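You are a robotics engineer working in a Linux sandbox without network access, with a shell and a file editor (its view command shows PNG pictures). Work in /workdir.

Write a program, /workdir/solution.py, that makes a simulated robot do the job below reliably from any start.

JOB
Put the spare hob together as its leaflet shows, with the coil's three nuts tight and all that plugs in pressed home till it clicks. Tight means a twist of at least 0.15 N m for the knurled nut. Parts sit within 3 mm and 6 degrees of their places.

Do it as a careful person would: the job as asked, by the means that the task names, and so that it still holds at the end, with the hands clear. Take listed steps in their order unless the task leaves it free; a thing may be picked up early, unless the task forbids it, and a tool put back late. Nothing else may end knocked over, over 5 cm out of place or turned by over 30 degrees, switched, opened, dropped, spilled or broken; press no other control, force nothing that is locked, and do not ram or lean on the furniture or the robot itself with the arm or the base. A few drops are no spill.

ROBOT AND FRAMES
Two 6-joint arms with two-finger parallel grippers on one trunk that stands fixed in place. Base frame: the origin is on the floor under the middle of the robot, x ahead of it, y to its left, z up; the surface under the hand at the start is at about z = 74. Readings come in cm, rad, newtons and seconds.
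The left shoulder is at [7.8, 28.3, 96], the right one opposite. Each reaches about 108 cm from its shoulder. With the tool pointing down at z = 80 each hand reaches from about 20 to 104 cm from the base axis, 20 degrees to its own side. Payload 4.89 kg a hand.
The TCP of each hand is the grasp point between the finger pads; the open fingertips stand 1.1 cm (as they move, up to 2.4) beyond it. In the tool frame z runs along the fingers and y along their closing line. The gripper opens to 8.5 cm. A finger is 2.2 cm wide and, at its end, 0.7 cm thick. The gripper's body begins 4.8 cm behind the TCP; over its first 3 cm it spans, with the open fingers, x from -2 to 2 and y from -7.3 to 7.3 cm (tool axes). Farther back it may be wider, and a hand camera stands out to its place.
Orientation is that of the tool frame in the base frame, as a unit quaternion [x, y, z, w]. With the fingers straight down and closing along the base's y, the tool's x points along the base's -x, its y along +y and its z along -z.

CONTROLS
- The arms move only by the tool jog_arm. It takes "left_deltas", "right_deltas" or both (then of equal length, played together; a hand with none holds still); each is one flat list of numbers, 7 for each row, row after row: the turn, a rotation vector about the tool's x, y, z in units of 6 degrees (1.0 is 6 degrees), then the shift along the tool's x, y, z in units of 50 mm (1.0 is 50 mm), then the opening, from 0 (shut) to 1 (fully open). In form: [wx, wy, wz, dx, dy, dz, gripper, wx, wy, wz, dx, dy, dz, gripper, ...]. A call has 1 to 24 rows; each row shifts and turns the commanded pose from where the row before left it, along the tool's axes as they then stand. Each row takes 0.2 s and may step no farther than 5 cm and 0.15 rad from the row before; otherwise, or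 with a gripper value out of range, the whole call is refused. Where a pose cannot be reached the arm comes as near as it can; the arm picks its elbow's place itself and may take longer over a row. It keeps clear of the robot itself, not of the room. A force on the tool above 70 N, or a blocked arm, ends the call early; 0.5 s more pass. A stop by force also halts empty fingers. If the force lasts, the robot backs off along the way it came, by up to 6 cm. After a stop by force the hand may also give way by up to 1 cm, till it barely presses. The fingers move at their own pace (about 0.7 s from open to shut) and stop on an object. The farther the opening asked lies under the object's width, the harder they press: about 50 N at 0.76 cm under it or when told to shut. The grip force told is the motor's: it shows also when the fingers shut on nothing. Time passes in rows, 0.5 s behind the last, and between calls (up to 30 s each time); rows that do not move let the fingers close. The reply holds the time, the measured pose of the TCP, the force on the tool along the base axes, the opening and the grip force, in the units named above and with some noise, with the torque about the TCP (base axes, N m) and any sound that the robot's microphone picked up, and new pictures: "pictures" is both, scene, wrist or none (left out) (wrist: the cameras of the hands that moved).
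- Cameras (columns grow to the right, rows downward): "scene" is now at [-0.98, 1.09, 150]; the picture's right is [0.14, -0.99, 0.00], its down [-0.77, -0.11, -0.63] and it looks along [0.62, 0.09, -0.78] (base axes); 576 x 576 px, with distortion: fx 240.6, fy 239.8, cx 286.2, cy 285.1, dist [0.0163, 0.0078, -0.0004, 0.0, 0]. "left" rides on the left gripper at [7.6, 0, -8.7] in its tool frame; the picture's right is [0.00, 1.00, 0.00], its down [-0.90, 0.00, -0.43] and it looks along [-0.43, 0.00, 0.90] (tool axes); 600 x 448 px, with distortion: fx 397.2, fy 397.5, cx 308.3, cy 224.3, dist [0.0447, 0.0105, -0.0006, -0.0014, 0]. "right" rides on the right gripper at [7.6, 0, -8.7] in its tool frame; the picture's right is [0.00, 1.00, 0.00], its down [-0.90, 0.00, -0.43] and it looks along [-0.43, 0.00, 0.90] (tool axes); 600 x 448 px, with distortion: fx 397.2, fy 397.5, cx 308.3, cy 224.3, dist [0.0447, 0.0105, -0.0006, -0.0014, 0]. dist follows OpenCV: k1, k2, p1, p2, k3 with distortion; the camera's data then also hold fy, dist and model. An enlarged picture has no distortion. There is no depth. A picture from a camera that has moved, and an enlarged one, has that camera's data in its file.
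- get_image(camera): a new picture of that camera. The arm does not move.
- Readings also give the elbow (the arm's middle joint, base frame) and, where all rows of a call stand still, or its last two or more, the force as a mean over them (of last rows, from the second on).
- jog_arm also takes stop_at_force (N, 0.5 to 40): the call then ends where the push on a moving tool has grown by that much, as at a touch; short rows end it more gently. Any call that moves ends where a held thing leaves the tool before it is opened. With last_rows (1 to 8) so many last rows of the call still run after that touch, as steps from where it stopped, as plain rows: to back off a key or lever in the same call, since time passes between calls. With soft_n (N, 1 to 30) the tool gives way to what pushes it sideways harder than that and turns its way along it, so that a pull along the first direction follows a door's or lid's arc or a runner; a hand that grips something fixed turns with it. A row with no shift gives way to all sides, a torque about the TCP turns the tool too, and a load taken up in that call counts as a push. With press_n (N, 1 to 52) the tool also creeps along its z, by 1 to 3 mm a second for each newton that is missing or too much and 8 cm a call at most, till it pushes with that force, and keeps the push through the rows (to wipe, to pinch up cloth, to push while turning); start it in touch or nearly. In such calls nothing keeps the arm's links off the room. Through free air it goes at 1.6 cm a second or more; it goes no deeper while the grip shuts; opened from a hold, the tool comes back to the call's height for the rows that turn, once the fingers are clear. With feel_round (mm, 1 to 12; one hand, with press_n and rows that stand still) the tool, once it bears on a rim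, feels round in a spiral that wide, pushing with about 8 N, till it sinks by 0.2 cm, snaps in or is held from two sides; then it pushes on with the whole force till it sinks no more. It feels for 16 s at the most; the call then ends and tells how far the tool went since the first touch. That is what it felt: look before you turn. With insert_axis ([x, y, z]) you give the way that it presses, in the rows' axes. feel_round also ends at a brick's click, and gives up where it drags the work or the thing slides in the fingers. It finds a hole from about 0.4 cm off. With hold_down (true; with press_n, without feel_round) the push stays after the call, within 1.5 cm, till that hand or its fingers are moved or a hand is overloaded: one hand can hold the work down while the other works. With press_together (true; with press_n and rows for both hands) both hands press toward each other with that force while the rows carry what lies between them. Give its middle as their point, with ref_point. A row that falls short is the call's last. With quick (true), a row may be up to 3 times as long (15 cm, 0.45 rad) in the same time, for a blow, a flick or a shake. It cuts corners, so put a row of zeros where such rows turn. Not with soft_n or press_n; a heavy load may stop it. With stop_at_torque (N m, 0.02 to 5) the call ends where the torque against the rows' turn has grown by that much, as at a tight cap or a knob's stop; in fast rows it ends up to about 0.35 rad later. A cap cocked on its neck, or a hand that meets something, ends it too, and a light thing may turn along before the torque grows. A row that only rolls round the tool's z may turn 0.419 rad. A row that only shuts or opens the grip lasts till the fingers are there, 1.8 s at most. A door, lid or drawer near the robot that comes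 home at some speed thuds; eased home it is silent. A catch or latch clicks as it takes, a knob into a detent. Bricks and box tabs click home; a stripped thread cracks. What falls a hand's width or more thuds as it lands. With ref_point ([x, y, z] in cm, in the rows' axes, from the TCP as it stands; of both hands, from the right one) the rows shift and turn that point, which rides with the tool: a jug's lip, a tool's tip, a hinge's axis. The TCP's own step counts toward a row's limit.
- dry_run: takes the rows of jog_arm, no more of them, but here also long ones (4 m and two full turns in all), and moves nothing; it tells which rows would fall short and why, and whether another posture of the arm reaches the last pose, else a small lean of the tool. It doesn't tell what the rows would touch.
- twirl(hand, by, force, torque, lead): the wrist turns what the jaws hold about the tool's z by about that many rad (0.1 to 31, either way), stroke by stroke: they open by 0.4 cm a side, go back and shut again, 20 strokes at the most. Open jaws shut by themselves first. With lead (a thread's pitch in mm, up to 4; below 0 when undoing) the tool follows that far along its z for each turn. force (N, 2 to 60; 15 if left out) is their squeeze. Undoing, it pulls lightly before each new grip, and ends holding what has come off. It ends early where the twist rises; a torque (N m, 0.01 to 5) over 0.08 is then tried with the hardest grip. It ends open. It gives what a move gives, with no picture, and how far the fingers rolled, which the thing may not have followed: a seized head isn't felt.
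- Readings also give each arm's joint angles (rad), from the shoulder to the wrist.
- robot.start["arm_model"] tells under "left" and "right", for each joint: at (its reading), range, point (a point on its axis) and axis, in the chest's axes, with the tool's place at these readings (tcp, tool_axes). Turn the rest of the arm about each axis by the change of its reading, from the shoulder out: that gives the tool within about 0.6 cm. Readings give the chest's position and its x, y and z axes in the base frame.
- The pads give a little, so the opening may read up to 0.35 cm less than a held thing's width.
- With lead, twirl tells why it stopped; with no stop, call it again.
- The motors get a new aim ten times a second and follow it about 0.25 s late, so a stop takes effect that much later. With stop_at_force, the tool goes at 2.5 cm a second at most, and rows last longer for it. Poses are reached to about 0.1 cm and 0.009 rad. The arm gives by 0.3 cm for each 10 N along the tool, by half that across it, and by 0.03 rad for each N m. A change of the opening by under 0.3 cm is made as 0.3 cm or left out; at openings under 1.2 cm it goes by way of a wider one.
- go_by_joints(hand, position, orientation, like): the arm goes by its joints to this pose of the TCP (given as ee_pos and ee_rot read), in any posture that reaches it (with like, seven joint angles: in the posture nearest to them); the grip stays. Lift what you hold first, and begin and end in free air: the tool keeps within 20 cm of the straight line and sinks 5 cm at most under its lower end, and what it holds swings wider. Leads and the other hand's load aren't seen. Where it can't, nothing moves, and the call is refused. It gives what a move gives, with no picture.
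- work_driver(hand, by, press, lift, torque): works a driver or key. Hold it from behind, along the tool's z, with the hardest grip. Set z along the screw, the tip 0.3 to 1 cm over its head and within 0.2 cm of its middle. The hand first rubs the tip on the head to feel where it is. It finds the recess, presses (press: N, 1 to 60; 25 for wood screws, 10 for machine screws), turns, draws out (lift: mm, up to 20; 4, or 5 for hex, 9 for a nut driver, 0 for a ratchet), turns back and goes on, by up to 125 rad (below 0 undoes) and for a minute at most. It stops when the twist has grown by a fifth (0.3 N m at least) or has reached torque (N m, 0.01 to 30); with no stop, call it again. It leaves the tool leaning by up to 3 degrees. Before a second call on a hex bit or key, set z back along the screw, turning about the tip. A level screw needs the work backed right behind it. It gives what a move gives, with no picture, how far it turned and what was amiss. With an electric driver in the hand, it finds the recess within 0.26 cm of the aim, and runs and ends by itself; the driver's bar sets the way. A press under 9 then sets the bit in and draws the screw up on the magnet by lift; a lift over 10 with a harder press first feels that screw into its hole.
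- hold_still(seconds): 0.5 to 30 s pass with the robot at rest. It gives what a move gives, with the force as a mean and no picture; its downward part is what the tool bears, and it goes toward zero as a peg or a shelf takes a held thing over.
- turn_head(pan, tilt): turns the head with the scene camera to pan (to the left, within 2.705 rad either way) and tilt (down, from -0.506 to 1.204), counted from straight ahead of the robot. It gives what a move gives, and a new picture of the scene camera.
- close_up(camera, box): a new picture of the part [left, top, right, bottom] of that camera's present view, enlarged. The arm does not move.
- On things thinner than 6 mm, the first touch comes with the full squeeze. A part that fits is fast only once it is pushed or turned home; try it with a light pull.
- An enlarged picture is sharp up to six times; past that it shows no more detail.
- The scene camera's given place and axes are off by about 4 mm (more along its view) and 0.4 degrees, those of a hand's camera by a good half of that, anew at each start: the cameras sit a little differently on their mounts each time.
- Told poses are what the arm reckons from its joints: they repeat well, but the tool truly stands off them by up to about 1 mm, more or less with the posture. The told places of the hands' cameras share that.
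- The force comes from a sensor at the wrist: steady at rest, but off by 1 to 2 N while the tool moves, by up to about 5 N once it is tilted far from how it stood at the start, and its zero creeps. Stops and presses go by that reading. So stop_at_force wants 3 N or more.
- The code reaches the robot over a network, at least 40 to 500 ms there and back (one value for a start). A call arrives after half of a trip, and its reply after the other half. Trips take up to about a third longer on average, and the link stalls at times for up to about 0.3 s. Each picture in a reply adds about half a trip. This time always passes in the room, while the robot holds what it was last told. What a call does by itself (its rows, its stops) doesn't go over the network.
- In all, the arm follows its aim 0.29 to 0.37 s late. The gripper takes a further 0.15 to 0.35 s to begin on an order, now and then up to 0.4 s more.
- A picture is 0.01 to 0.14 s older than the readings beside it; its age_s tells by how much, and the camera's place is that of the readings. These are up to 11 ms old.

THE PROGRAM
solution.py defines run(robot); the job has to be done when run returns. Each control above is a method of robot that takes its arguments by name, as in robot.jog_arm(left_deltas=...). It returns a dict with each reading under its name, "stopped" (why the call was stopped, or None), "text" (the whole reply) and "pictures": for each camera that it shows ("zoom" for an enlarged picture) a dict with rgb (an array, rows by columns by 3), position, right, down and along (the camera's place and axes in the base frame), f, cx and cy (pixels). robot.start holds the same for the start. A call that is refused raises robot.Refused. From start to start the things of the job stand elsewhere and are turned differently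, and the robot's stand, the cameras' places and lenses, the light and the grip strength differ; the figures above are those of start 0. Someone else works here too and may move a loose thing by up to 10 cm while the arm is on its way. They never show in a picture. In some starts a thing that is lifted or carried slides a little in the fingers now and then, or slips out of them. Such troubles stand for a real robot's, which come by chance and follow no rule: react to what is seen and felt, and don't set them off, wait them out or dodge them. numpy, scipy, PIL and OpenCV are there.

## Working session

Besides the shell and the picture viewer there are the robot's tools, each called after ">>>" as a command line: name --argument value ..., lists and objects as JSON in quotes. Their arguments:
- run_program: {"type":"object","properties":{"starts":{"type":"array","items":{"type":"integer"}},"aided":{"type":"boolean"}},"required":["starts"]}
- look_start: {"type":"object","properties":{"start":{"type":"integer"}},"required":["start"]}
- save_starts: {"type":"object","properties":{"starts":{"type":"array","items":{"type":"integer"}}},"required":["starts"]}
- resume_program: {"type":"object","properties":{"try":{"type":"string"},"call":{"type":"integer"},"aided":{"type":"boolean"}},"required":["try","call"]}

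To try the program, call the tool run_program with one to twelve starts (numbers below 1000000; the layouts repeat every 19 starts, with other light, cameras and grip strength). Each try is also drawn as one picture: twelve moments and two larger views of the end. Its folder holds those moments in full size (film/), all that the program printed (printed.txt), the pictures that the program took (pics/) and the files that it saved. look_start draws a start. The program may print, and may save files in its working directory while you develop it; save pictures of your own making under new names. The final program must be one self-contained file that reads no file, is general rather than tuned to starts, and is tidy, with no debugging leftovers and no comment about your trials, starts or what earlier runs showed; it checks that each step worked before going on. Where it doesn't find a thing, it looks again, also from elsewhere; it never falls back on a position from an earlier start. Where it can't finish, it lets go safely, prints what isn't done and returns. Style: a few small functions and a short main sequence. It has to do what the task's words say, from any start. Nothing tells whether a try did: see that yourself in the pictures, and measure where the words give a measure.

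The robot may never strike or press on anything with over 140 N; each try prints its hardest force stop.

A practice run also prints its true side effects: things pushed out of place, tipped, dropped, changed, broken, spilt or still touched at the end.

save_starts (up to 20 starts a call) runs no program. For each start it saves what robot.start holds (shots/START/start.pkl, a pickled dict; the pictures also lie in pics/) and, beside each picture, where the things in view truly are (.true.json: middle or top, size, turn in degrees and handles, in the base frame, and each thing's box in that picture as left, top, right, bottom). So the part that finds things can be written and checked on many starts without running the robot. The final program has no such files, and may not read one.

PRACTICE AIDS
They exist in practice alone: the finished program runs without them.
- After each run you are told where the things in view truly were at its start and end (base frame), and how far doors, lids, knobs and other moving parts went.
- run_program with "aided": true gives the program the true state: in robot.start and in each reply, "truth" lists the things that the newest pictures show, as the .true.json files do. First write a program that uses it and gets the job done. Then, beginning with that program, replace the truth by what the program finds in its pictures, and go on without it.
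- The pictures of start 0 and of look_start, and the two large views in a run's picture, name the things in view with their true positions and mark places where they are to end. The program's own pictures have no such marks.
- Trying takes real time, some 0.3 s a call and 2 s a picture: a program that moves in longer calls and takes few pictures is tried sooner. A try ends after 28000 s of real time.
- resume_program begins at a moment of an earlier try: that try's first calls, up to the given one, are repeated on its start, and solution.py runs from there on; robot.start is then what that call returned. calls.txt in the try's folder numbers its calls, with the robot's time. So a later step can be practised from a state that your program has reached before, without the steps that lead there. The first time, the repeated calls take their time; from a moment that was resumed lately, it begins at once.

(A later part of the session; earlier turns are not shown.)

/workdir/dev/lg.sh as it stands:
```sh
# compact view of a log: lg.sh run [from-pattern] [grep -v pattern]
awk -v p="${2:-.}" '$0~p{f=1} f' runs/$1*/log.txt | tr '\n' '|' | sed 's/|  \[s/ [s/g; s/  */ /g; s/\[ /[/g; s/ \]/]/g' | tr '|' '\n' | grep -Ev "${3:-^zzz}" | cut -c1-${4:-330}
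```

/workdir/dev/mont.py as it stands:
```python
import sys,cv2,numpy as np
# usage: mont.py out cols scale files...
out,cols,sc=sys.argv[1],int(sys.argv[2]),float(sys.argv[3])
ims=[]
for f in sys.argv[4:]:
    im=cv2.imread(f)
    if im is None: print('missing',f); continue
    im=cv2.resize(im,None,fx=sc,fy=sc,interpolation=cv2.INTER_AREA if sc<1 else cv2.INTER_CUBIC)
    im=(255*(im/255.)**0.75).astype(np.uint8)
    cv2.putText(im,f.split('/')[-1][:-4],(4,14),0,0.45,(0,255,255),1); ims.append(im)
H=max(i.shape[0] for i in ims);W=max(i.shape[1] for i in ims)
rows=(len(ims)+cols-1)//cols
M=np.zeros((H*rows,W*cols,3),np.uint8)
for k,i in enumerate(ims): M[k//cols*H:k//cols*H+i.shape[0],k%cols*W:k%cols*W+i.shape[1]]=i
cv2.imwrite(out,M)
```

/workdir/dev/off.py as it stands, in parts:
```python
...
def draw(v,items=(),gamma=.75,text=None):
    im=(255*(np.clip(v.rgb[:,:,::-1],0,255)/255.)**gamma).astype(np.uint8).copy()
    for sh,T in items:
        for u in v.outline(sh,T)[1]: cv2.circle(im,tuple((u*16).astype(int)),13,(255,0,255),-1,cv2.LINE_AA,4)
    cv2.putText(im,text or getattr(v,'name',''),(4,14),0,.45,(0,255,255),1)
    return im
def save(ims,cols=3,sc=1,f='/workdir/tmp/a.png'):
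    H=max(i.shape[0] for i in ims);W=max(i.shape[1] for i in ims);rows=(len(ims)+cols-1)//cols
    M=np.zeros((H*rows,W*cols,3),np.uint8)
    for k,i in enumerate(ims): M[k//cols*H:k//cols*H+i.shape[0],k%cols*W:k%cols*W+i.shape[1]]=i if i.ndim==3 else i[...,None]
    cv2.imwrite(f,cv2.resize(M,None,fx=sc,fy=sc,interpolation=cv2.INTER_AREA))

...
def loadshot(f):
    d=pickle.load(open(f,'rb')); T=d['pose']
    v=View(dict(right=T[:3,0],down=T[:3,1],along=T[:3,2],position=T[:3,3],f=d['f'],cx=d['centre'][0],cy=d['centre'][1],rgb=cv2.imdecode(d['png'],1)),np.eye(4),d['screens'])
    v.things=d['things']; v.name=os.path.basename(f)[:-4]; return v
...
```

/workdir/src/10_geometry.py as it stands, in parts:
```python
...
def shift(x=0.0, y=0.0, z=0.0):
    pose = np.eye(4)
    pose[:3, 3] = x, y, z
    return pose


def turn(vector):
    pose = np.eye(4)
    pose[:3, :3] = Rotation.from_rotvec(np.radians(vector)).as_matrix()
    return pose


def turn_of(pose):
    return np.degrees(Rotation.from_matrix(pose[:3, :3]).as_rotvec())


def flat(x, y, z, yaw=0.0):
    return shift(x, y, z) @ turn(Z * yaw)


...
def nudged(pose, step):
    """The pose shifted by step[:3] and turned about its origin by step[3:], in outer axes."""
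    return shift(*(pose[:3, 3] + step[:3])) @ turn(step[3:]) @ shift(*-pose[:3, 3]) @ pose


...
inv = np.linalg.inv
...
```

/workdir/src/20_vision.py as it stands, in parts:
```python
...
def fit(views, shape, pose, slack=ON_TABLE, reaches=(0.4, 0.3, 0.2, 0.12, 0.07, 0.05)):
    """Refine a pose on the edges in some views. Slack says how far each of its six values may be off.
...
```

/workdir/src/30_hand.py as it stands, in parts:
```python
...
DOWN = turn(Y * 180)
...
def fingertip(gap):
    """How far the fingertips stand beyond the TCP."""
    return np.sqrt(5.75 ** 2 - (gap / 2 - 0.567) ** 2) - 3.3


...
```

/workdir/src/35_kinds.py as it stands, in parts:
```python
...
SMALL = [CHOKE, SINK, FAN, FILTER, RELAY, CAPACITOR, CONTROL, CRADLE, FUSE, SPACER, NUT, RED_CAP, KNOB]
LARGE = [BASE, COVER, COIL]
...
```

>>> run_program --starts '[0,2,10,12]'

```text
start 0: the program ran to its end; ended at 723 s after 519 calls; force stops 0; side effects: none; picture: runs/016_start0/film.png
truly, at the start (base frame, cm): fan middle [67.8, -12.7, 74.7], turned 96.0 degrees; heat sink middle [92.6, -28.7, 75.2], turned -175.0 degrees; copper choke middle [47.6, 14.1, 74.7], turned -77.0 degrees; copper coil middle [82.4, -9.9, 74.9], turned -99.0 degrees; white spacer middle [50.2, -20.1, 75.4], turned -115.0 degrees; white spacer middle [84.5, -32.2, 75.4], turned -63.0 degrees; white spacer middle [82.5, -25.7, 75.4], turned 78.0 degrees; glass-topped cover middle [75.9, 46.7, 77.7], turned 87.0 degrees; black capacitor middle [87.8, 19.0, 74.8], turned 105.0 degrees; black capacitor middle [69.9, -23.6, 74.8], turned 40.0 degrees; blue relay middle [48.4, -26.1, 74.9], turned -9.0 degrees; yellow filter middle [49.8, -30.4, 74.6], turned 62.0 degrees; fuse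 middle [60.8, 47.8, 75.2], turned -90.0 degrees; control board middle [45.6, 25.2, 75.2], turned 45.0 degrees; knurled nut middle [59.7, -5.0, 74.7], turned -84.0 degrees; knurled nut middle [45.5, -8.3, 74.7], turned -143.0 degrees
truly, at the end (base frame, cm): fan middle [79.4, 19.4, 75.8], turned 90.0 degrees; heat sink middle [80.8, 7.6, 76.3], turned 90.0 degrees; copper choke middle [73.6, 19.2, 75.8], turned -85.0 degrees; copper coil middle [82.4, -9.9, 74.9], turned -99.0 degrees; white spacer middle [50.2, -20.1, 75.4], turned -115.0 degrees; white spacer middle [84.5, -32.2, 75.4], turned -63.0 degrees; white spacer middle [82.5, -25.7, 75.4], turned 78.0 degrees; glass-topped cover middle [75.9, 46.7, 77.7], turned 87.0 degrees; black capacitor middle [70.6, 7.6, 76.2], turned 122.0 degrees; black capacitor middle [72.9, 7.2, 76.2], turned -90.0 degrees; blue relay middle [77.6, 13.2, 76.0], turned -90.0 degrees; yellow filter middle [73.6, 13.2, 76.0], turned 90.0 degrees; fuse middle [60.8, 47.8, 75.2], turned -90.0 degrees; control board middle [45.6, 25.2, 75.2], turned 45.0 degrees; knurled nut middle [59.7, -5.0, 74.7], turned -84.0 degrees; knurled nut middle [45.5, -8.3, 74.7], turned -143.0 degrees
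the capacitor does not sit right
the capacitor does not sit right
GAVE UP 5 the capacitor is nowhere to be seen

start 2: the program ran to its end; ended at 1966 s after 947 calls; force stops 0; side effects: none; picture: runs/016_start2/film.png
truly, at the start (base frame, cm): fan middle [83.9, -24.9, 74.7], turned -72.0 degrees; heat sink middle [84.5, -32.2, 75.2], turned 161.0 degrees; copper choke middle [56.1, 6.1, 74.7], turned 156.0 degrees; copper coil middle [87.9, -8.0, 74.9], turned -80.0 degrees; white spacer middle [72.5, -0.2, 75.4], turned 146.0 degrees; white spacer middle [59.7, -40.8, 75.4], turned -163.0 degrees; white spacer middle [72.5, -14.0, 75.4], turned -27.0 degrees; glass-topped cover middle [82.4, 43.1, 77.7], turned -109.0 degrees; black capacitor middle [54.8, -12.2, 74.8], turned 48.0 degrees; black capacitor middle [69.3, -8.4, 74.8], turned -21.0 degrees; blue relay middle [94.8, -24.5, 74.9], turned 57.0 degrees; yellow filter middle [64.4, -13.8, 74.6], turned -17.0 degrees; fuse middle [65.8, 47.8, 75.2], turned -90.0 degrees; control board middle [50.7, 20.1, 75.2], turned -81.0 degrees; knurled nut middle [63.9, -21.7, 74.7], turned 165.0 degrees; knurled nut middle [70.8, -19.6, 74.7], turned -176.0 degrees
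truly, at the end (base frame, cm): fan middle [84.4, 19.5, 75.8], turned -90.0 degrees; heat sink middle [85.9, 7.7, 76.3], turned 90.0 degrees; copper choke middle [78.6, 19.2, 75.8], turned 157.0 degrees; copper coil middle [80.4, 13.3, 78.7], turned -90.0 degrees; white spacer middle [86.9, 13.3, 76.5], turned 146.0 degrees; white spacer middle [74.8, 5.8, 76.5], turned -22.0 degrees; glass-topped cover middle [86.2, 40.0, 77.7], turned 180.0 degrees; black capacitor middle [78.1, 7.3, 76.3], turned -89.0 degrees; fuse middle [74.0, 13.2, 76.5], turned -90.0 degrees; control board middle [68.4, 13.3, 78.6], turned -90.0 degrees; knurled nut middle [74.8, 20.8, 79.0], turned 167.0 degrees; knurled nut middle [74.8, 5.8, 79.0], turned 34.0 degrees; hob knob middle [64.5, -27.8, 74.9], turned 86.0 degrees
the fuse in its cradle is not where it was
the base is not where it was
the base is not where it was
the base is not where it was
the base is not where it was
there is no free way for the left hand
the base is not where it was
the base is not where it was
the base is not where it was
the base is not where it was
the base is not where it was
the base is not where it was
there is no free way for the left hand
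the base is not where it was
the base is not where it was
the base is not where it was
GAVE UP 17 the cover would not go to its place

start 10: the program ran to its end; ended at 725 s after 511 calls; force stops 0; side effects: none; picture: runs/016_start10/film.png
truly, at the start (base frame, cm): fan middle [82.3, -27.1, 74.7], turned 114.0 degrees; heat sink middle [55.4, -22.0, 75.2], turned -16.0 degrees; copper choke middle [95.0, 6.9, 74.7], turned -29.0 degrees; copper coil middle [88.5, -9.2, 74.9], turned -90.0 degrees; white spacer middle [101.5, -30.2, 75.4], turned -104.0 degrees; white spacer middle [55.9, -30.9, 75.4], turned -155.0 degrees; white spacer middle [78.5, -4.6, 75.4], turned 129.0 degrees; glass-topped cover middle [81.3, 38.7, 77.7], turned -100.0 degrees; black capacitor middle [65.5, -3.7, 74.8], turned 7.0 degrees; black capacitor middle [73.1, -23.3, 74.8], turned -95.0 degrees; blue relay middle [59.7, 15.8, 74.9], turned 17.0 degrees; yellow filter middle [67.3, -11.5, 74.6], turned 24.0 degrees; fuse middle [65.8, 47.8, 75.2], turned -90.0 degrees; control board middle [57.1, 25.6, 75.2], turned 114.0 degrees; knurled nut middle [77.1, -9.8, 74.7], turned 169.0 degrees; knurled nut middle [99.5, -18.7, 74.7], turned 145.0 degrees
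truly, at the end (base frame, cm): fan middle [70.1, 17.5, 75.8], turned 35.0 degrees; heat sink middle [61.3, 9.5, 76.3], turned 35.0 degrees; copper choke middle [66.6, 22.1, 75.8], turned -86.0 degrees; copper coil middle [88.5, -9.2, 74.9], turned -90.0 degrees; white spacer middle [55.9, -30.9, 75.4], turned -155.0 degrees; white spacer middle [78.5, -4.6, 75.4], turned 129.0 degrees; glass-topped cover middle [81.3, 38.7, 77.7], turned -100.0 degrees; black capacitor middle [65.5, -3.7, 74.8], turned 7.0 degrees; black capacitor middle [73.1, -23.3, 74.8], turned -95.0 degrees; blue relay middle [59.9, 16.0, 76.0], turned 17.0 degrees; yellow filter middle [61.7, 18.7, 76.0], turned 35.0 degrees; fuse middle [65.8, 47.8, 75.2], turned -90.0 degrees; control board middle [49.3, 33.0, 75.2], turned 108.0 degrees; knurled nut middle [58.6, 2.7, 74.7], turned -178.0 degrees; hob knob middle [53.6, -10.3, 74.9], turned 153.0 degrees
the fan is not where it was
the relay does not go on
the relay is not where it was
the fingers met something at the relay
the fingers met something at the relay
the relay is not where it was
the fingers met something at the relay
the relay is not where it was
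the relay is not where it was
the fingers met something at the relay
the relay is not where it was
the relay is not where it was
the relay is not where it was
the relay is not where it was
the relay is not where it was
GAVE UP 4 the hands cannot get the relay to its place

start 12: the program ran to its end; ended at 253 s after 264 calls; force stops 0; side effects: none; picture: runs/016_start12/film.png
truly, at the start (base frame, cm): fan middle [66.9, -22.8, 74.7], turned -178.0 degrees; heat sink middle [38.5, -3.8, 75.2], turned 118.0 degrees; copper choke middle [49.6, 14.7, 74.7], turned -80.0 degrees; copper coil middle [78.7, -7.5, 74.9], turned -85.0 degrees; white spacer middle [58.5, -31.2, 75.4], turned 51.0 degrees; white spacer middle [46.8, 6.9, 75.4], turned 52.0 degrees; white spacer middle [60.1, -21.2, 75.4], turned -4.0 degrees; glass-topped cover middle [71.9, 40.7, 77.7], turned -86.0 degrees; black capacitor middle [81.8, -26.3, 74.8], turned 70.0 degrees; black capacitor middle [66.1, -31.4, 74.8], turned -13.0 degrees; blue relay middle [54.9, -7.1, 74.9], turned -142.0 degrees; yellow filter middle [60.2, -6.1, 74.6], turned -39.0 degrees; fuse middle [55.8, 47.8, 75.2], turned -90.0 degrees; control board middle [49.3, 29.5, 75.2], turned 98.0 degrees; knurled nut middle [76.4, -21.1, 74.7], turned -171.0 degrees; knurled nut middle [49.2, -22.1, 74.7], turned 94.0 degrees
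truly, at the end (base frame, cm): fan middle [66.9, -22.8, 74.7], turned -178.0 degrees; heat sink middle [38.5, -3.8, 75.2], turned 118.0 degrees; copper choke middle [61.3, 16.7, 75.8], turned 26.0 degrees; copper coil middle [78.7, -7.5, 74.9], turned -85.0 degrees; white spacer middle [58.5, -31.2, 75.4], turned 51.0 degrees; white spacer middle [46.8, 6.9, 75.4], turned 52.0 degrees; white spacer middle [60.1, -21.2, 75.4], turned -4.0 degrees; glass-topped cover middle [71.9, 40.7, 77.7], turned -86.0 degrees; black capacitor middle [81.8, -26.3, 74.8], turned 70.0 degrees; black capacitor middle [66.1, -31.4, 74.8], turned -13.0 degrees; blue relay middle [54.9, -7.1, 74.9], turned -142.0 degrees; yellow filter middle [60.2, -6.1, 74.6], turned -39.0 degrees; fuse middle [55.8, 47.8, 75.2], turned -90.0 degrees; control board middle [49.3, 29.5, 75.2], turned 98.0 degrees; knurled nut middle [76.4, -21.1, 74.7], turned -171.0 degrees; knurled nut middle [49.2, -22.1, 74.7], turned 94.0 degrees
something slipped out of the left hand
GAVE UP 0 the choke is nowhere to be seen
```

```bash
cd /workdir; sh dev/lg.sh 016_start0 "state 5" "^(holes)" 250 | head -70; grep -h "^real" runs/016_start2/log.txt | tr '\n' ';'
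```

```text
== state 5 at call 300
real 458 cpu 66
MOVE left capacitor 1 0.35 [87.81 19.05 74.8] [44. 4.]
sight capacitor 0.97 [0.23 -0.07] 0.17 [s028]
MOVE left capacitor 1 0.60 [88.04 18.98 74.8] [42.9 4.]
sight capacitor 0.98 [-0.16 -0.05] -0.10 [s029]
grip -0.03 3.01 3.00 49.40
put 0.39 [0.3, -0.5, 0.0]
MOVE left capacitor 1 0.35 [44. 4. 74.8] [44. 4.]
sight capacitor 0.87 [-0.24 -0.01] -0.09 [s030]
grip -0.06 3.01 3.00 48.50
put 0.37 [-4.1, -1.7, 0.8]
MOVE left capacitor 2 0.60 [44. 4. 75.1] [72.97 7.19]
sight capacitor 0.94 [-0.02 0.02] -0.08 [s031]
grip -0.07 3.01 3.00 39.40
held 0.97 [-0.11 0.05 0.06] [0.42 -0.72 0.02] [s032]
base 0.79 [0.04 0.01 0.07] [-0.33 0.15 -0.06] [s033]
aim [-0.09 -0.12] [0.03 -0.18 0.21]
lowered 0.46 [-0.2, -0.2, 0.6] True
pushed 12 79.11 False
pushed 24 79.11 False
pushed 38 79.10 False
seated False 0.45
base 0.78 [-0.01 -0.03 0.08] [-0.15 0.03 0.05] [s034]
review 0.48 [-0.1 -0.07] 0.05 [s035]
base 0.73 [0.09 0.06 0.07] [0.17 0.01 0.04] [s036]
tips 0.05
pushed 12 78.56 False
pushed 24 78.56 False
pushed 38 78.39 False
TROUBLE the capacitor does not sit right [73.11 7.26 84.84]
MOVE left capacitor 1 0.35 [69.96 -23.56 74.8] [44. 4.]
sight capacitor 0.99 [0.1 -0.31] -0.49 [s037]
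MOVE right capacitor 1 0.35 [70.06 -23.87 74.8] [44. 4.]
sight capacitor 0.94 [-0.12 0.2] 0.04 [s038]
grip 0.02 3.01 3.00 48.80
put 0.52 [0.0, 0.0, -2.3]
MOVE right capacitor 2 0.60 [44. 4. 75.1] [73.1 7.22]
sight capacitor 0.95 [0.03 -0.02] 0.15 [s039]
grip 0.01 3.01 3.00 44.20
held 0.76 [-0.1 -0.01 -0.02] [-0.2 -1.66 0.14] [s040]
base 0.77 [-0.16 -0.1 0.12] [0.01 -0.08 0.03] [s041]
 #408 jog_arm heard: snap
aim [-0.16 0.14] [0.93 0.02 -0.25]
lowered -0.31 [0.3, 1.6, 0.7] True
pushed 12 78.26 False
pushed 24 78.26 False
pushed 38 78.25 False
seated False -0.32
base 0.76 [-0.05 0. 0.11] [-0.19 -0.03 -0.15] [s042]
review 0.91 [-0.03 0.01] 0.05 [s043]
base 0.58 [0.14 0.09 0.03] [0.14 0.09 -0.05] [s044]
tips 0.05
pushed 12 79.77 False
pushed 24 79.76 False
pushed 38 79.75 False
TROUBLE the capacitor does not sit right [34.07 -44.96 108.06]
GAVE UP 5 the capacitor is nowhere to be seen
real 194 cpu 58;real 220 cpu 59;real 279 cpu 60;real 342 cpu 60;real 411 cpu 61;real 505 cpu 62;real 566 cpu 63;real 642 cpu 64;real 703 cpu 65;real 788 cpu 67;real 822 cpu 68;real 881 cpu 69;real 921 cpu 70;real 987 cpu 71;real 1560 cpu 72;real 2066 cpu 73;real 2572 cpu 75;real 2612 cpu 76;
```

```bash
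cd /workdir && sh dev/lg.sh 016_start10 "calib" "^(holes|aim|real)" 330 | head -60; echo; sh dev/lg.sh 016_start12 "state 0" "^(holes|aim|real)" 330 | head -20
```

```text
calibrated True
calibrated True
room [('spacer', 56.0, -31.0, 0.91), ('red cap', 77.0, -21.0, 0.83), ('nut', 77.0, -10.0, 0.8), ('filter', 67.0, -11.0, 0.8), ('fan', 82.0, -27.0, 0.89), ('capacitor', 73.0, -23.0, 0.87), ('spacer', 101.0, -30.0, 0.86), ('coil', 88.0, -9.0, 0.77), ('nut', 100.0, -19.0, 0.84), ('choke', 95.0, 7.0, 0.8), ('capacitor', 119.0, -29.0
== state 0 at call 162
MOVE left choke 1 0.60 [95.11 7.02 74.85] [50. 10.]
sight choke 0.86 [-0.03 -0.08] 2.27 [s001]
grip 0.01 3.00 3.00 49.40
put 0.41 [0.4, -0.2, 0.6]
MOVE left choke 2 0.35 [50. 10. 74.85] [78.46 19.27]
sight choke 0.89 [-0.03 0.03] 3.04 [s002]
grip -0.01 3.00 3.00 49.90
held 0.91 [0.07 0.02 -0.08] [0.06 0.03 0.] [s003]
base 0.88 [0.15 0.01 0.01] [0.06 0.22 -0.03] [s004]
lowered 0.06 [-0.2, -0.1, -0.2] False
seated True 0.06
base 0.83 [-0.01 0. 0.03] [0.06 0.34 -0.06] [s005]
review 0.91 [0.04 0.01] 3.19 [s006]
== state 1 at call 200
MOVE left heat sink 2 0.60 [55.48 -21.96 75.2] [85.78 7.67]
sight heat sink 0.84 [-0.08 0.01] 0.41 [s007]
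grip 0.01 2.79 2.80 49.90
held 0.82 [-0.15 -0.08 0.11] [-0.38 -0.01 -0.12] [s008]
base 0.81 [0.13 -0.04 -0.04] [-0.35 0.02 0.03] [s009]
lowered 0.00 [0.6, 0.0, -0.5] False
seated True -0.13
base 0.73 [0.02 0.01 -0.05] [-0.31 0.01 -0.01] [s010]
review 0.81 [-0.01 -0.04] 0.05 [s011]
== state 2 at call 220
MOVE right fan 1 0.60 [82.32 -27.11 74.75] [50. 10.]
sight fan 0.05 [-0.32 -0.5] 9.64 [s012]
TROUBLE the fan is not where it was [82.2 -27.19 81.45]
MOVE right fan 1 0.60 [90.09 -33.4 74.75] [50. 10.]
sight fan 0.93 [-0.03 -0.02] -0.08 [s013]
grip 0.01 5.01 5.00 49.70
put 0.42 [-0.2, 0.6, 1.9]
MOVE left fan 2 0.60 [50. 10. 74.75] [84.55 19.45]
sight fan 0.88 [0.06 -0.11] 0.01 [s014]
grip 0.03 5.01 5.00 50.10
held 0.96 [-0.02 0.04 0.19] [0. 0.35 0.25] [s015]
base 0.80 [-0.11 0.06 0.06] [0.18 0.49 -0.16] [s016]
lowered 0.07 [0.7, 0.4, -0.4] False
seated True -0.14
base 0.75 [-0.02 -0.04 -0.] [-0.01 0.36 0.14] [s017]
review 0.92 [0.02 -0.02] -0.32 [s018]
== state 3 at call 262
MOVE right filter 1 0.35 [67.37 -11.46 74.6] [50. 10.]
sight filter 0.95 [0.14 -0.1] 0.28 [s019]
grip 0.05 2.61 2.60 50.00
put 0.52 [-0.4, 3.1, 3.3]
MOVE left filter 2 0.60 [50. 10. 74.85] [78.61 13.27]
sight filter 0.93 [0.12 -0.01] 0.77 [s020]
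grip -0.01 2.61 2.60 50.00
held 0.85 [-0.07 0. 0.08] [-0.15 -1.06 0.04] [s021]
base 0.82 [-0.01 -0. 0.01] [0.12 0.29 0.1] [s022]
lowered 0.06 [3.3, 0.1, 1.4] False
pushed 12 78.15 False
pushed 24 78.16 False
 #297 jog_arm heard: snap
pushed 38 77.99 True
seated True -0.10

== state 0 at call 173
MOVE left choke 2 0.35 [49.59 14.69 74.85] [68.61 19.33]
sight choke 0.88 [0.05 -0.03] 3.93 [s001]
grip -0.05 2.99 3.00 47.80
 #183 jog_arm stopped in row 8 (left hand): the held thing left the tool; the commanded pose is now the measured one
TROUBLE something slipped out of the left hand [62.15 17.75 83.12]
GAVE UP 0 the choke is nowhere to be seen
```

```bash
cd /workdir && sh dev/lg.sh 016_start10 "state 4" "^(holes|aim|real)" 250 | head -32; python3 dev/mont.py tmp/a.png 4 0.62 runs/016_start0/s02[89]*.jpg runs/016_start0/s03[0-6]*.jpg runs/016_start0/s04[134]*.jpg; grep "^holes" runs/016_start0/log.txt | tail -7
```

```text
== state 4 at call 302
MOVE left relay 2 0.60 [59.75 15.83 74.9] [82.6 13.26]
sight relay 0.95 [-0.02 -0.1] 0.05 [s025]
grip 0.01 1.59 1.60 37.90
held 0.39 [0.05 -0.01 -0.13] [-0.06 -3.15 -0.13] [s026]
base 0.74 [0.14 -0.01 0.] [-0.22 -0.11 -0.21] [s027]
lowered 0.96 [-2.6, -0.2, 2.8] True
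lowered 0.96 [-0.3, -0.4, 0.9] True
 #318 jog_arm the left tool went since the first touch: [-0.41, 0.09, 0.02] / stopped in row 2 (left hand): it sank and bears again, or is held from two sides; the commanded pose is now the measured one
felt [-0.41 0.07 0.95]
lowered 0.95 [0.0, 0.3, 0.0] True
lowered 0.89 [0.0, 0.0, 0.1] True
held 0.67 [0.16 -0.02 0.] [-0.1 -0.26 0.07] [s028]
base 0.75 [-0.13 -0. 0.03] [-0.36 -0.12 0.1] [s029]
lowered 1.01 [0.3, -0.7, 3.1] True
lowered 1.00 [-0.3, -0.5, 1.1] True
 #330 jog_arm the left tool went since the first touch: [-0.19, -0.26, -0.11] / stopped in row 2 (left hand): it sank and bears again, or is held from two sides; the commanded pose is now the measured one
felt [-0.19 -0.17 0.87]
lowered 0.87 [-2.6, 0.2, 1.1] True
lowered 0.87 [-3.1, 0.2, 1.1] True
held 0.84 [0.05 0. -0.1] [0.3 -0.44 -0.25] [s030]
base 0.75 [-0.13 0. -0.02] [-0.63 0.04 0.09] [s031]
lowered 1.07 [-0.8, -0.9, 3.1] True
lowered 1.10 [0.1, -0.5, 0.8] True
 #343 jog_arm the left tool went since the first touch: [0.0, -0.04, -0.09] / stopped in row 2 (left hand): it sank and bears again, or is held from two sides; the commanded pose is now the measured one
felt [-0.04 -0.07 0.99]
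lowered 0.99 [0.1, 0.0, 0.2] True
lowered 0.99 [-0.1, 0.2, 0.4] True
held 0.67 [0.01 -0.01 -0.04] [-0.07 -0.96 0.09] [s032]
base 0.73 [0.08 0.19 -0.01] [-0.25 -0.05 0.23] [s033]
lowered 0.77 [-3.1, -2.5, 2.9] True
lowered 0.77 [1.0, -3.7, 0.3] True
holes capacitor 2.20 0.49 [ 0.07 10.34 14.72]
holes capacitor 0.00 0.43 [  0.16 -15.89  -6.21]
holes capacitor 2.20 -0.00 [  0.12 -17.31   5.71]
holes capacitor 2.20 0.00 [ 0.26 -7.54 16.82]
holes capacitor 2.20 0.52 [ 0.1   7.87 15.89]
holes capacitor 2.20 0.00 [ -0.09 -16.97   5.95]
holes capacitor 2.20 0.01 [-0.35 -7.38 16.88]
```

View /workdir/tmp/a.png

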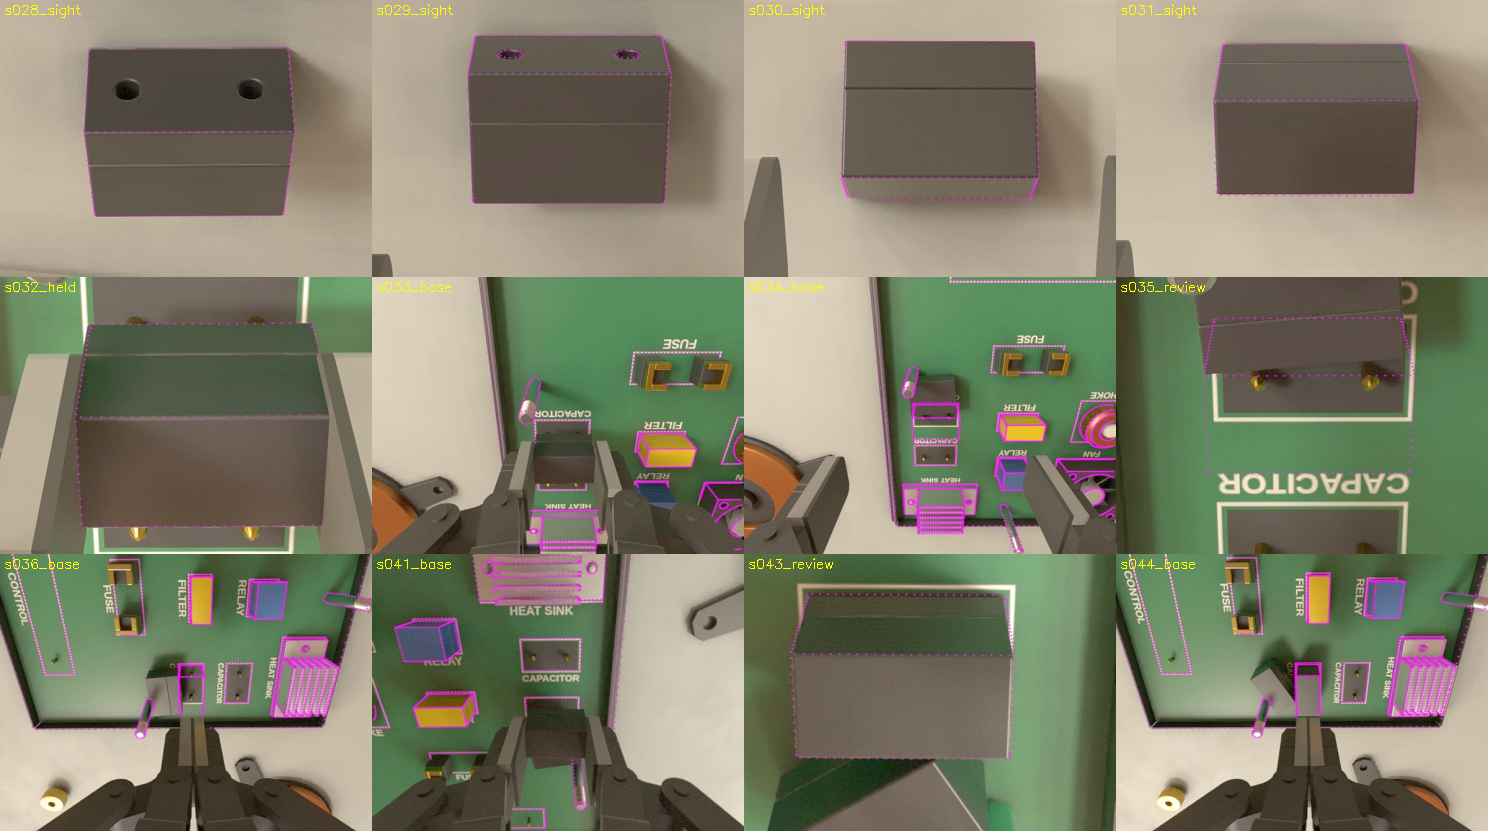

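```bash
cd /workdir && sh dev/lg.sh 016_start10 "state 4" "^(holes|aim|real)" 200 | sed -n '33,75p'; python3 dev/mont.py tmp/a.png 4 0.62 runs/016_start10/s02[5-9]*.jpg runs/016_start10/s03[0-6]*.jpg
```

```text
 #355 jog_arm the left tool went since the first touch: [0.06, -0.03, 0.01] / stopped in row 2 (left hand): it sank and bears again, or is held from two sides; the commanded pose is now the measured o
felt [0.06 -0.26 0.79]
lowered 0.80 [0.2, 0.3, 0.9] True
lowered 0.81 [-0.6, 0.0, 0.8] True
TROUBLE the relay does not go on [82.53 13.74 78.82]
put 1.89 [0.3, -0.3, 1.2]
MOVE left relay 2 0.60 [59.73 15.74 74.9] [82.57 13.45]
sight relay 0.49 [0.32 -0.16] -2.46 [s034]
TROUBLE the relay is not where it was [59.75 15.73 82.1]
MOVE left relay 2 0.60 [60. 16.02 74.9] [82.57 13.45]
sight relay 0.55 [0.04 0.06] 1.99 [s035]
TROUBLE the fingers met something at the relay [60.09 16.09 79.22]
MOVE left relay 1 0.60 [60.08 16. 74.9] [50. 10.]
sight relay 0.55 [0.06 -0.03] -1.25 [s036]
TROUBLE the fingers met something at the relay [60.21 15.93 77.69]
MOVE left relay 1 0.60 [60.05 16.04 74.9] [50. 10.]
sight relay 0.51 [-0.01 0.02] 3.66 [s037]
TROUBLE the relay is not where it was [59.2 15.74 81.81]
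MOVE left relay 1 0.60 [60.01 16.02 74.9] [50. 10.]
sight relay 0.61 [-0.08 0.01] 0.94 [s038]
TROUBLE the fingers met something at the relay [59.83 16.06 78.97]
MOVE left relay 1 0.60 [60.08 16.02 74.9] [50. 10.]
sight relay 0.51 [-0.11 0.08] -1.59 [s039]
TROUBLE the relay is not where it was [60.9 16.27 81.75]
MOVE left relay 1 0.35 [59.97 15.99 74.9] [50. 10.]
sight relay 0.45 [0.07 0.04] 3.80 [s040]
TROUBLE the relay is not where it was [59.33 18.27 81.84]
MOVE left relay 1 0.35 [60.13 15.88 74.9] [50. 10.]
sight relay 0.71 [0.04 0.05] 0.78 [s041]
TROUBLE the fingers met something at the relay [59.89 16.88 78.9]
MOVE left relay 1 0.35 [60.07 15.97 74.9] [50. 10.]
sight relay 0.52 [-0.12 -0.07] -0.84 [s042]
TROUBLE the relay is not where it was [62.19 16.69 81.47]
MOVE left relay 1 0.35 [59.9 16.01 74.9] [50. 10.]
sight relay 0.55 [0.19 0.09] 4.16 [s043]
TROUBLE the relay is not where it was [57.74 15.31 81.52]
MOVE left relay 1 0.35 [60.11 16.02 74.9] [50. 10.]
sight relay 0.53 [-0.04 0.15] -0.75 [s044]
TROUBLE the relay is not where it was [57.88 15.38 81.57]
MOVE left relay 1 0.35 [60.06 16.04 74.9] [50. 10.]
sight relay 0.50 [-0.18 -0.03] 2.32 [s045]
TROUBLE the relay is not where it was [62.26 16.67 81.39]
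MOVE left relay 1 0.35 [59.93 16.02 74.9] [50. 10.]
```

View /workdir/tmp/a.png

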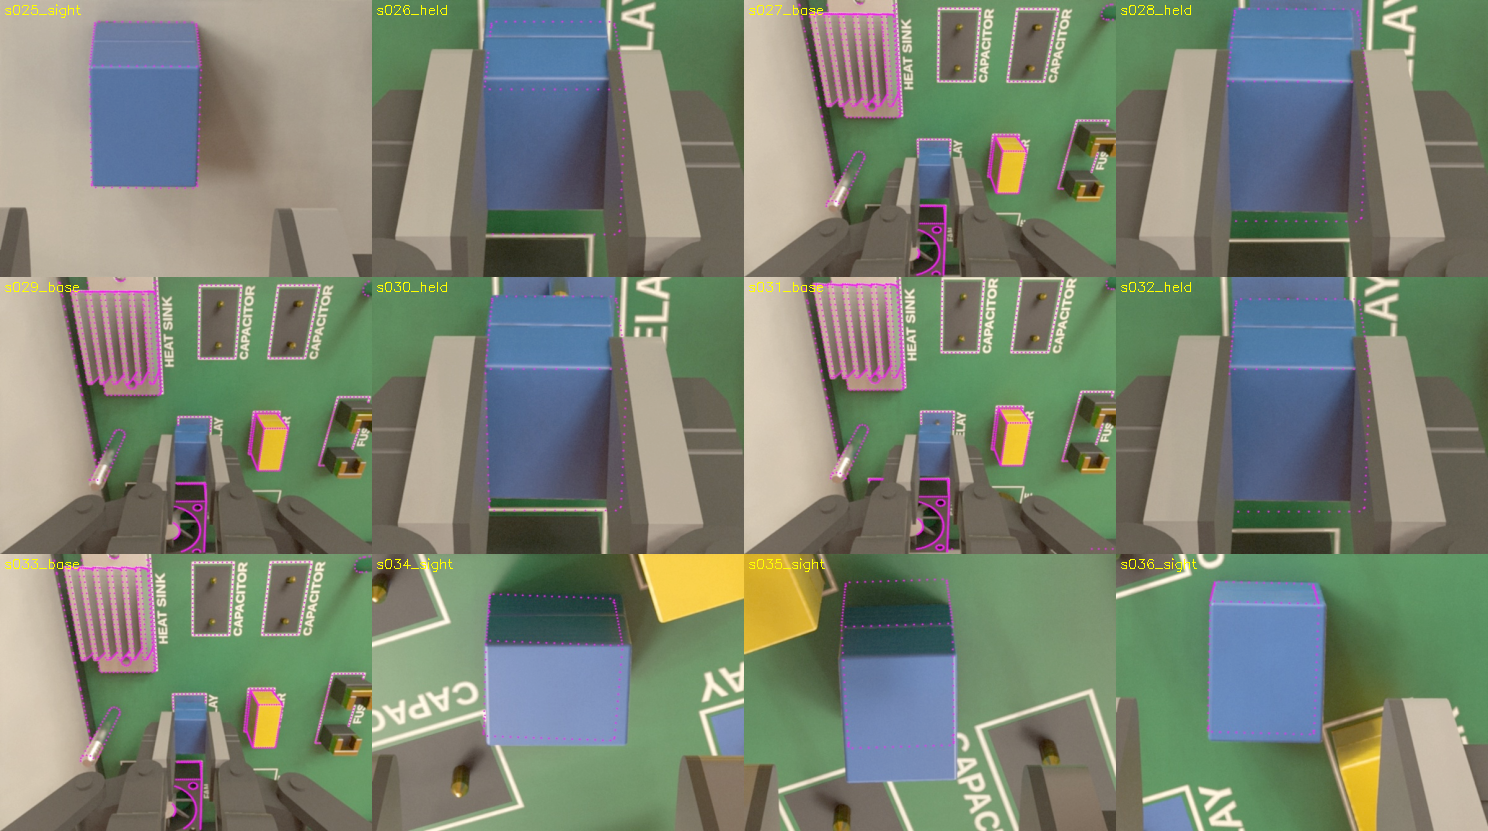

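```bash
cd /workdir && sh dev/lg.sh 016_start2 "state 13" "^(holes|real|grip)" 170 | head -78; ls runs/016_start2/*.jpg | sed -n '78,92p' | xargs -n1 basename | tr '\n' ' '
```

```text
== state 13 at call 586
MOVE left nut 2 0.60 [63.75 -21.77 74.92] [86.87 13.23]
sight nut 0.83 [0.17 0.05] 3.91 [s077]
held 0.88 [0.01 0.04 -0.15] [0.1 -2. 0.] [s078]
base 0.72 [0.02 -0.02 -0.03] [-0.2 -0.27 0.12] [s079]
aim [0.02 -0.05] [-0.02 0.1 -0.22]
lowered 0.08 [0.1, -0.6, 0.8] True
 #601 twirl fingers rolled: 16.005 / strokes: 7
twirl 0.50 [0.7, 0.0, 0.5] 3.16
 #603 twirl fingers rolled: 16.005 / strokes: 7
twirl 0.09 [0.8, -0.2, 0.3] 3.16
 #605 twirl fingers rolled: 5.829 / strokes: 5 / stopped: the twist at the wrist rose to the torque asked for
twirl 0.02 [0.6, -0.3, 0.2] 3.16
seated True 0.02
base 0.71 [0.09 0.06 -0.08] [-0.12 -0.27 0.21] [s080]
review 0.86 [0.06 -0.] -2.74 [s081]
== state 14 at call 610
MOVE left nut 2 0.60 [70.69 -19.61 74.92] [74.86 20.77]
sight nut 0.84 [0.13 0.01] 2.52 [s082]
held 0.89 [0.07 0.04 -0.15] [0.16 -2.72 0.] [s083]
base 0.73 [-0.1 0. 0.01] [0.03 0.21 -0.19] [s084]
aim [-0.02 0.05] [-0.19 0.05 -0.13]
lowered 0.02 [0.8, 0.1, 0.4] True
 #626 twirl fingers rolled: 16.005 / strokes: 7
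twirl 0.58 [1.0, -0.1, -0.1] 3.16
 #628 twirl fingers rolled: 16.005 / strokes: 7
twirl 0.03 [1.2, -0.2, 0.0] 3.16
 #630 twirl fingers rolled: 6.091 / strokes: 5 / stopped: the twist at the wrist rose to the torque asked for
twirl 0.06 [1.0, -0.1, -0.2] 3.16
seated True 0.06
base 0.75 [-0. 0.02 -0.15] [0.22 -0.34 0.] [s085]
review 0.77 [0.04 0.09] 3.71 [s086]
== state 15 at call 635
MOVE left nut 1 0.60 [92.88 5.75 74.92] [50. 8.]
sight nut 0.82 [0.15 -0.03] 4.55 [s087]
put 0.45 [1.4, -0.1, 0.4]
MOVE left nut 2 0.60 [50. 8. 74.92] [74.79 5.8]
sight nut 0.82 [0.08 0.02] 2.68 [s088]
held 0.88 [0.06 0.05 -0.15] [0.18 -2.43 0.] [s089]
base 0.72 [0.01 -0.01 0.05] [-0.13 0.28 -0.01] [s090]
aim [0. -0.01] [0.3 0.15 -0.02]
lowered 0.04 [0.8, 0.0, 0.3] True
 #663 twirl fingers rolled: 16.005 / strokes: 7
twirl 0.55 [0.7, -0.6, 0.2] 3.16
 #665 twirl fingers rolled: 16.005 / strokes: 7
twirl -0.14 [1.2, 0.3, 0.3] 3.16
 #667 twirl fingers rolled: 5.829 / strokes: 5 / stopped: the twist at the wrist rose to the torque asked for
twirl 0.17 [1.0, -0.4, 0.2] 3.16
seated True 0.17
base 0.69 [0.02 -0. 0.03] [-0.12 0.23 0.13] [s091]
review 0.83 [0. -0.] -4.51 [s092]
== state 16 at call 672
MOVE left red cap 2 0.60 [49.58 -25.18 74.56] [79.42 13.29]
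sight red cap 0.97 [0.06 0.07] 2.76 [s093]
held 0.90 [-0.03 0.02 0.07] [0.08 -0.75 0.] [s094]
base 0.71 [0.01 -0.01 -0.01] [-0.19 -0. 0.05] [s095]
aim [-0.04 0.01] [0.11 -0.29 0.15]
lowered 0.01 [1.0, -0.5, 1.8] False
 #686 jog_arm heard: snap
pushed 12 81.71 True
seated True -0.14
base 0.73 [-0.03 -0.01 -0.04] [-0.16 -0.42 -0.09] [s096]
review 0.97 [0. -0.] -8.45 [s097]
== state 17 at call 691
MOVE left cover 2 0.60 [84. 40. 80.58] [77. 13.27]
sight cover 0.70 [0.13 0.01] 0.04 [s098]
held 0.75 [-0.14 0.09 0.19] [0.07 -2.34 0.24] [s099]
base 0.00 [0. 0. 0.] [0. 0. -0.] [s100]
TROUBLE the base is not where it was [87.89 13.22 91.55]
put 0.61 [0.4, 0.7, -2.8]
MOVE left cover 2 0.60 [84.13 40.01 80.58] [77. 13.27]
sight cover 0.73 [-0.03 -0.03] 0.31 [s101]
held 0.81 [0.01 0.02 0.38] [0.04 -1.03 -0.07] [s102]
base 0.00 [0. 0. 0.] [0. 0. -0.] [s103]
TROUBLE the base is not where it was [88. 13.64 91.71]
put 0.27 [0.9, -0.2, -4.4]
MOVE left cover 2 0.60 [84.09 39.99 80.58] [77. 13.27]
sight cover 0.74 [0.27 -0.05] -0.19 [s104]
s078_held.jpg s079_base.jpg s080_base.jpg s081_review.jpg s082_sight.jpg s083_held.jpg s084_base.jpg s085_base.jpg s086_review.jpg s087_sight.jpg s088_sight.jpg s089_held.jpg s090_base.jpg s091_base.jpg s092_review.jpg 
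```

```bash
cd /workdir && python3 dev/mont.py tmp/a.png 4 0.62 runs/016_start2/s09[3-9]*.jpg runs/016_start2/s10[0-3]*.jpg runs/016_start2/s078*.jpg
```

```text
(no output)
```

View /workdir/tmp/a.png

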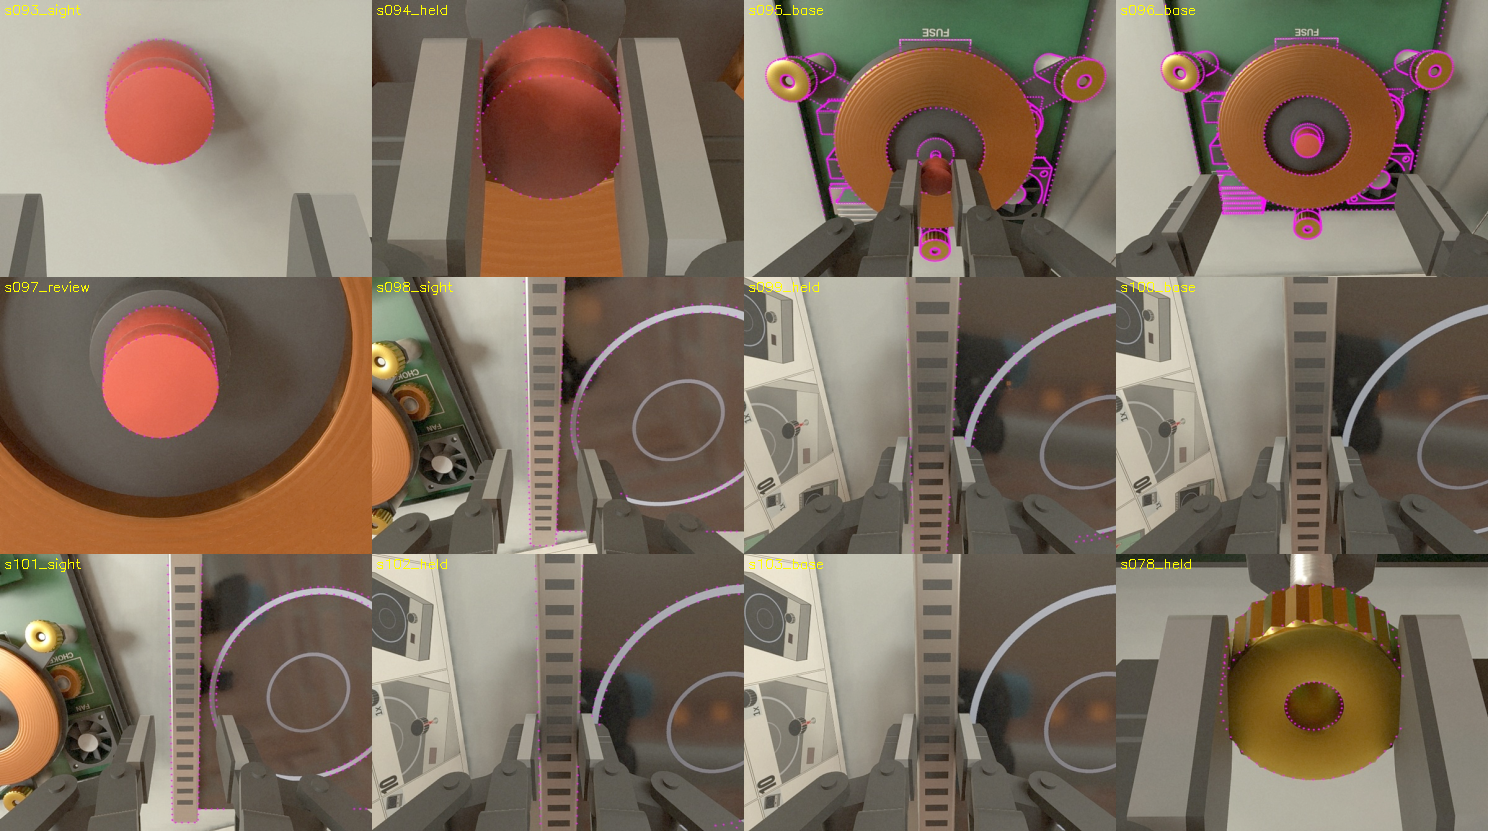

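```bash
cd /workdir && cat > tmp/t2.py <<'EOF'
exec(open('/workdir/dev/off.py').read())
KN={k.name:k for k in SMALL+LARGE}
nom=inv(flat(0,0,0.6,0)@DOWN@shift(z=-fingertip(1.6)))
ims=[]
for n in (26,28,30,32):
    v=loadshot(f'runs/016_start10/s0{n}_held.pkl'); name,P=v.things[0]; k=KN[name]
    if P[0,0]*nom[0,0]<0: N=nom@turn(Z*180)
    else: N=nom
    res=[]
    for dz,dx,pit in itertools.product((0,.3,.6),(-.2,0,.2),(-10,0,10)):
        p,s=fit([v],k.shape,nudged(N,np.array([dx,0,dz,0,pit,0])),np.array([.3,.07,.3,1,6,1]))
        res.append((s,p))
    res.sort(key=lambda r:-r[0])
    for s,p in res[:2]+res[8:9]: print(n,round(s,2),(p-N)[:3,3],turn_of(p@inv(N)))
    ims.append(draw(v,[(k.shape,res[0][1])]))
save(ims,4,.6)
EOF
python3 tmp/t2.py; grep -h "^held" runs/016*/log.txt | awk '{print $2}' | sort -n | tr '\n' ' '; echo; grep -h -A1 "^held" runs/016_start{0,2}/log.txt | grep held | tr -s ' ' | head -34
```

```text
26 0.72 [ 0.265 -0.055 -0.309] [ -0.141 -16.593  -0.163]
26 0.71 [-0.229 -0.01  -0.11 ] [ -0.126 -12.276   0.096]
26 0.64 [-0.009 -0.008  0.482] [0.023 1.689 0.018]
28 0.83 [ 0.257 -0.004 -0.379] [  0.194 -16.32   -0.241]
28 0.78 [-0.098 -0.068  0.53 ] [-0.327  1.614 -0.022]
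28 0.72 [ 0.219 -0.009 -0.097] [-0.12  -0.088  0.007]
30 0.84 [ 0.206 -0.012 -0.11 ] [ 0.205 -0.809 -0.236]
30 0.84 [ 0.223 -0.01  -0.132] [ 0.176 -0.743 -0.223]
30 0.78 [ 0.073 -0.011  0.151] [-0.102 -0.141  0.007]
32 0.93 [-0.098 -0.115  0.478] [-0.703  0.221 -0.042]
32 0.93 [-0.113 -0.114  0.49 ] [-0.69  -0.03  -0.027]
32 0.71 [-0.061 -0.045  0.413] [-0.212 -0.003  0.02 ]
0.39 0.53 0.67 0.67 0.72 0.75 0.76 0.76 0.77 0.77 0.79 0.80 0.80 0.80 0.81 0.81 0.82 0.82 0.83 0.83 0.83 0.84 0.84 0.84 0.85 0.85 0.86 0.86 0.88 0.88 0.89 0.90 0.90 0.91 0.92 0.93 0.93 0.94 0.96 0.96 0.96 0.97 0.97 0.97 0.98 
held 0.92 [ 0.1 0.02 -0.07] [ 0.14 -0.06 -0. ]
held 0.84 [-0.09 0.03 0. ] [-0.32 0.12 -0.25]
held 0.96 [-0.02 0. 0.17] [-0.08 0.04 -0.09]
held 0.98 [-0.14 0.01 0.17] [-0.08 -0.58 0.19]
held 0.94 [-0.17 0.03 0.06] [ 0.29 -0.56 -0.09]
held 0.97 [-0.11 0.05 0.06] [ 0.42 -0.72 0.02]
held 0.76 [-0.1 -0.01 -0.02] [-0.2 -1.66 0.14]
held 0.93 [ 0.11 0.05 -0.02] [ 0.1 -0.16 0. ]
held 0.53 [0.03 0.03 0.16] [-0.07 -0.07 -0.05]
held 0.97 [-0.07 0.04 0.14] [-0.07 0. 0. ]
held 0.90 [-0.13 -0.01 0.19] [-0.13 -0.8 -0. ]
held 0.77 [-0.11 0.04 0.11] [0.18 0.97 0.06]
held 0.96 [-0.22 0.06 0.14] [ 0.26 -0.9 0.24]
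held 0.97 [-0.09 0.09 0.15] [ 0.44 -0.31 0.39]
held 0.83 [ 0.02 0.02 -0.18] [ 0.52 0.17 -0.21]
held 0.72 [-0.06 0.02 -0.06] [0.27 1.07 0.41]
held 0.86 [-0.02 0.03 0.04] [ 0.13 0.23 -0. ]
held 0.93 [0.04 0.04 0.03] [-0.06 -0.21 0. ]
held 0.85 [-0.02 -0.01 0.1 ] [ 0.09 -0.25 0. ]
held 0.81 [-0.06 0.03 0.04] [ 0.1 -0.31 0.21]
held 0.88 [ 0.01 0.04 -0.15] [ 0.1 -2. 0. ]
held 0.89 [ 0.07 0.04 -0.15] [ 0.16 -2.72 0. ]
held 0.88 [ 0.06 0.05 -0.15] [ 0.18 -2.43 0. ]
held 0.90 [-0.03 0.02 0.07] [ 0.08 -0.75 0. ]
held 0.75 [-0.14 0.09 0.19] [ 0.07 -2.34 0.24]
held 0.81 [0.01 0.02 0.38] [ 0.04 -1.03 -0.07]
held 0.80 [ 0.28 -0. 0.2 ] [0.16 0.66 0.06]
held 0.84 [0. 0.04 0.37] [ 0.06 -1.27 -0.12]
held 0.76 [-0.2 0.09 0.21] [ 0.05 -2.5 0.43]
held 0.82 [-0.08 0.03 0.29] [ 0.03 -1.34 -0.08]
held 0.80 [0.25 0.02 0.22] [0.29 0.19 0.03]
held 0.86 [0.1 0.03 0.33] [-0.02 -0.57 -0.07]
held 0.77 [-0.2 0.06 0.21] [ 0.04 -2.6 0.32]
held 0.83 [-0.07 0.04 0.2 ] [ 0.05 -1.41 -0.1 ]
```

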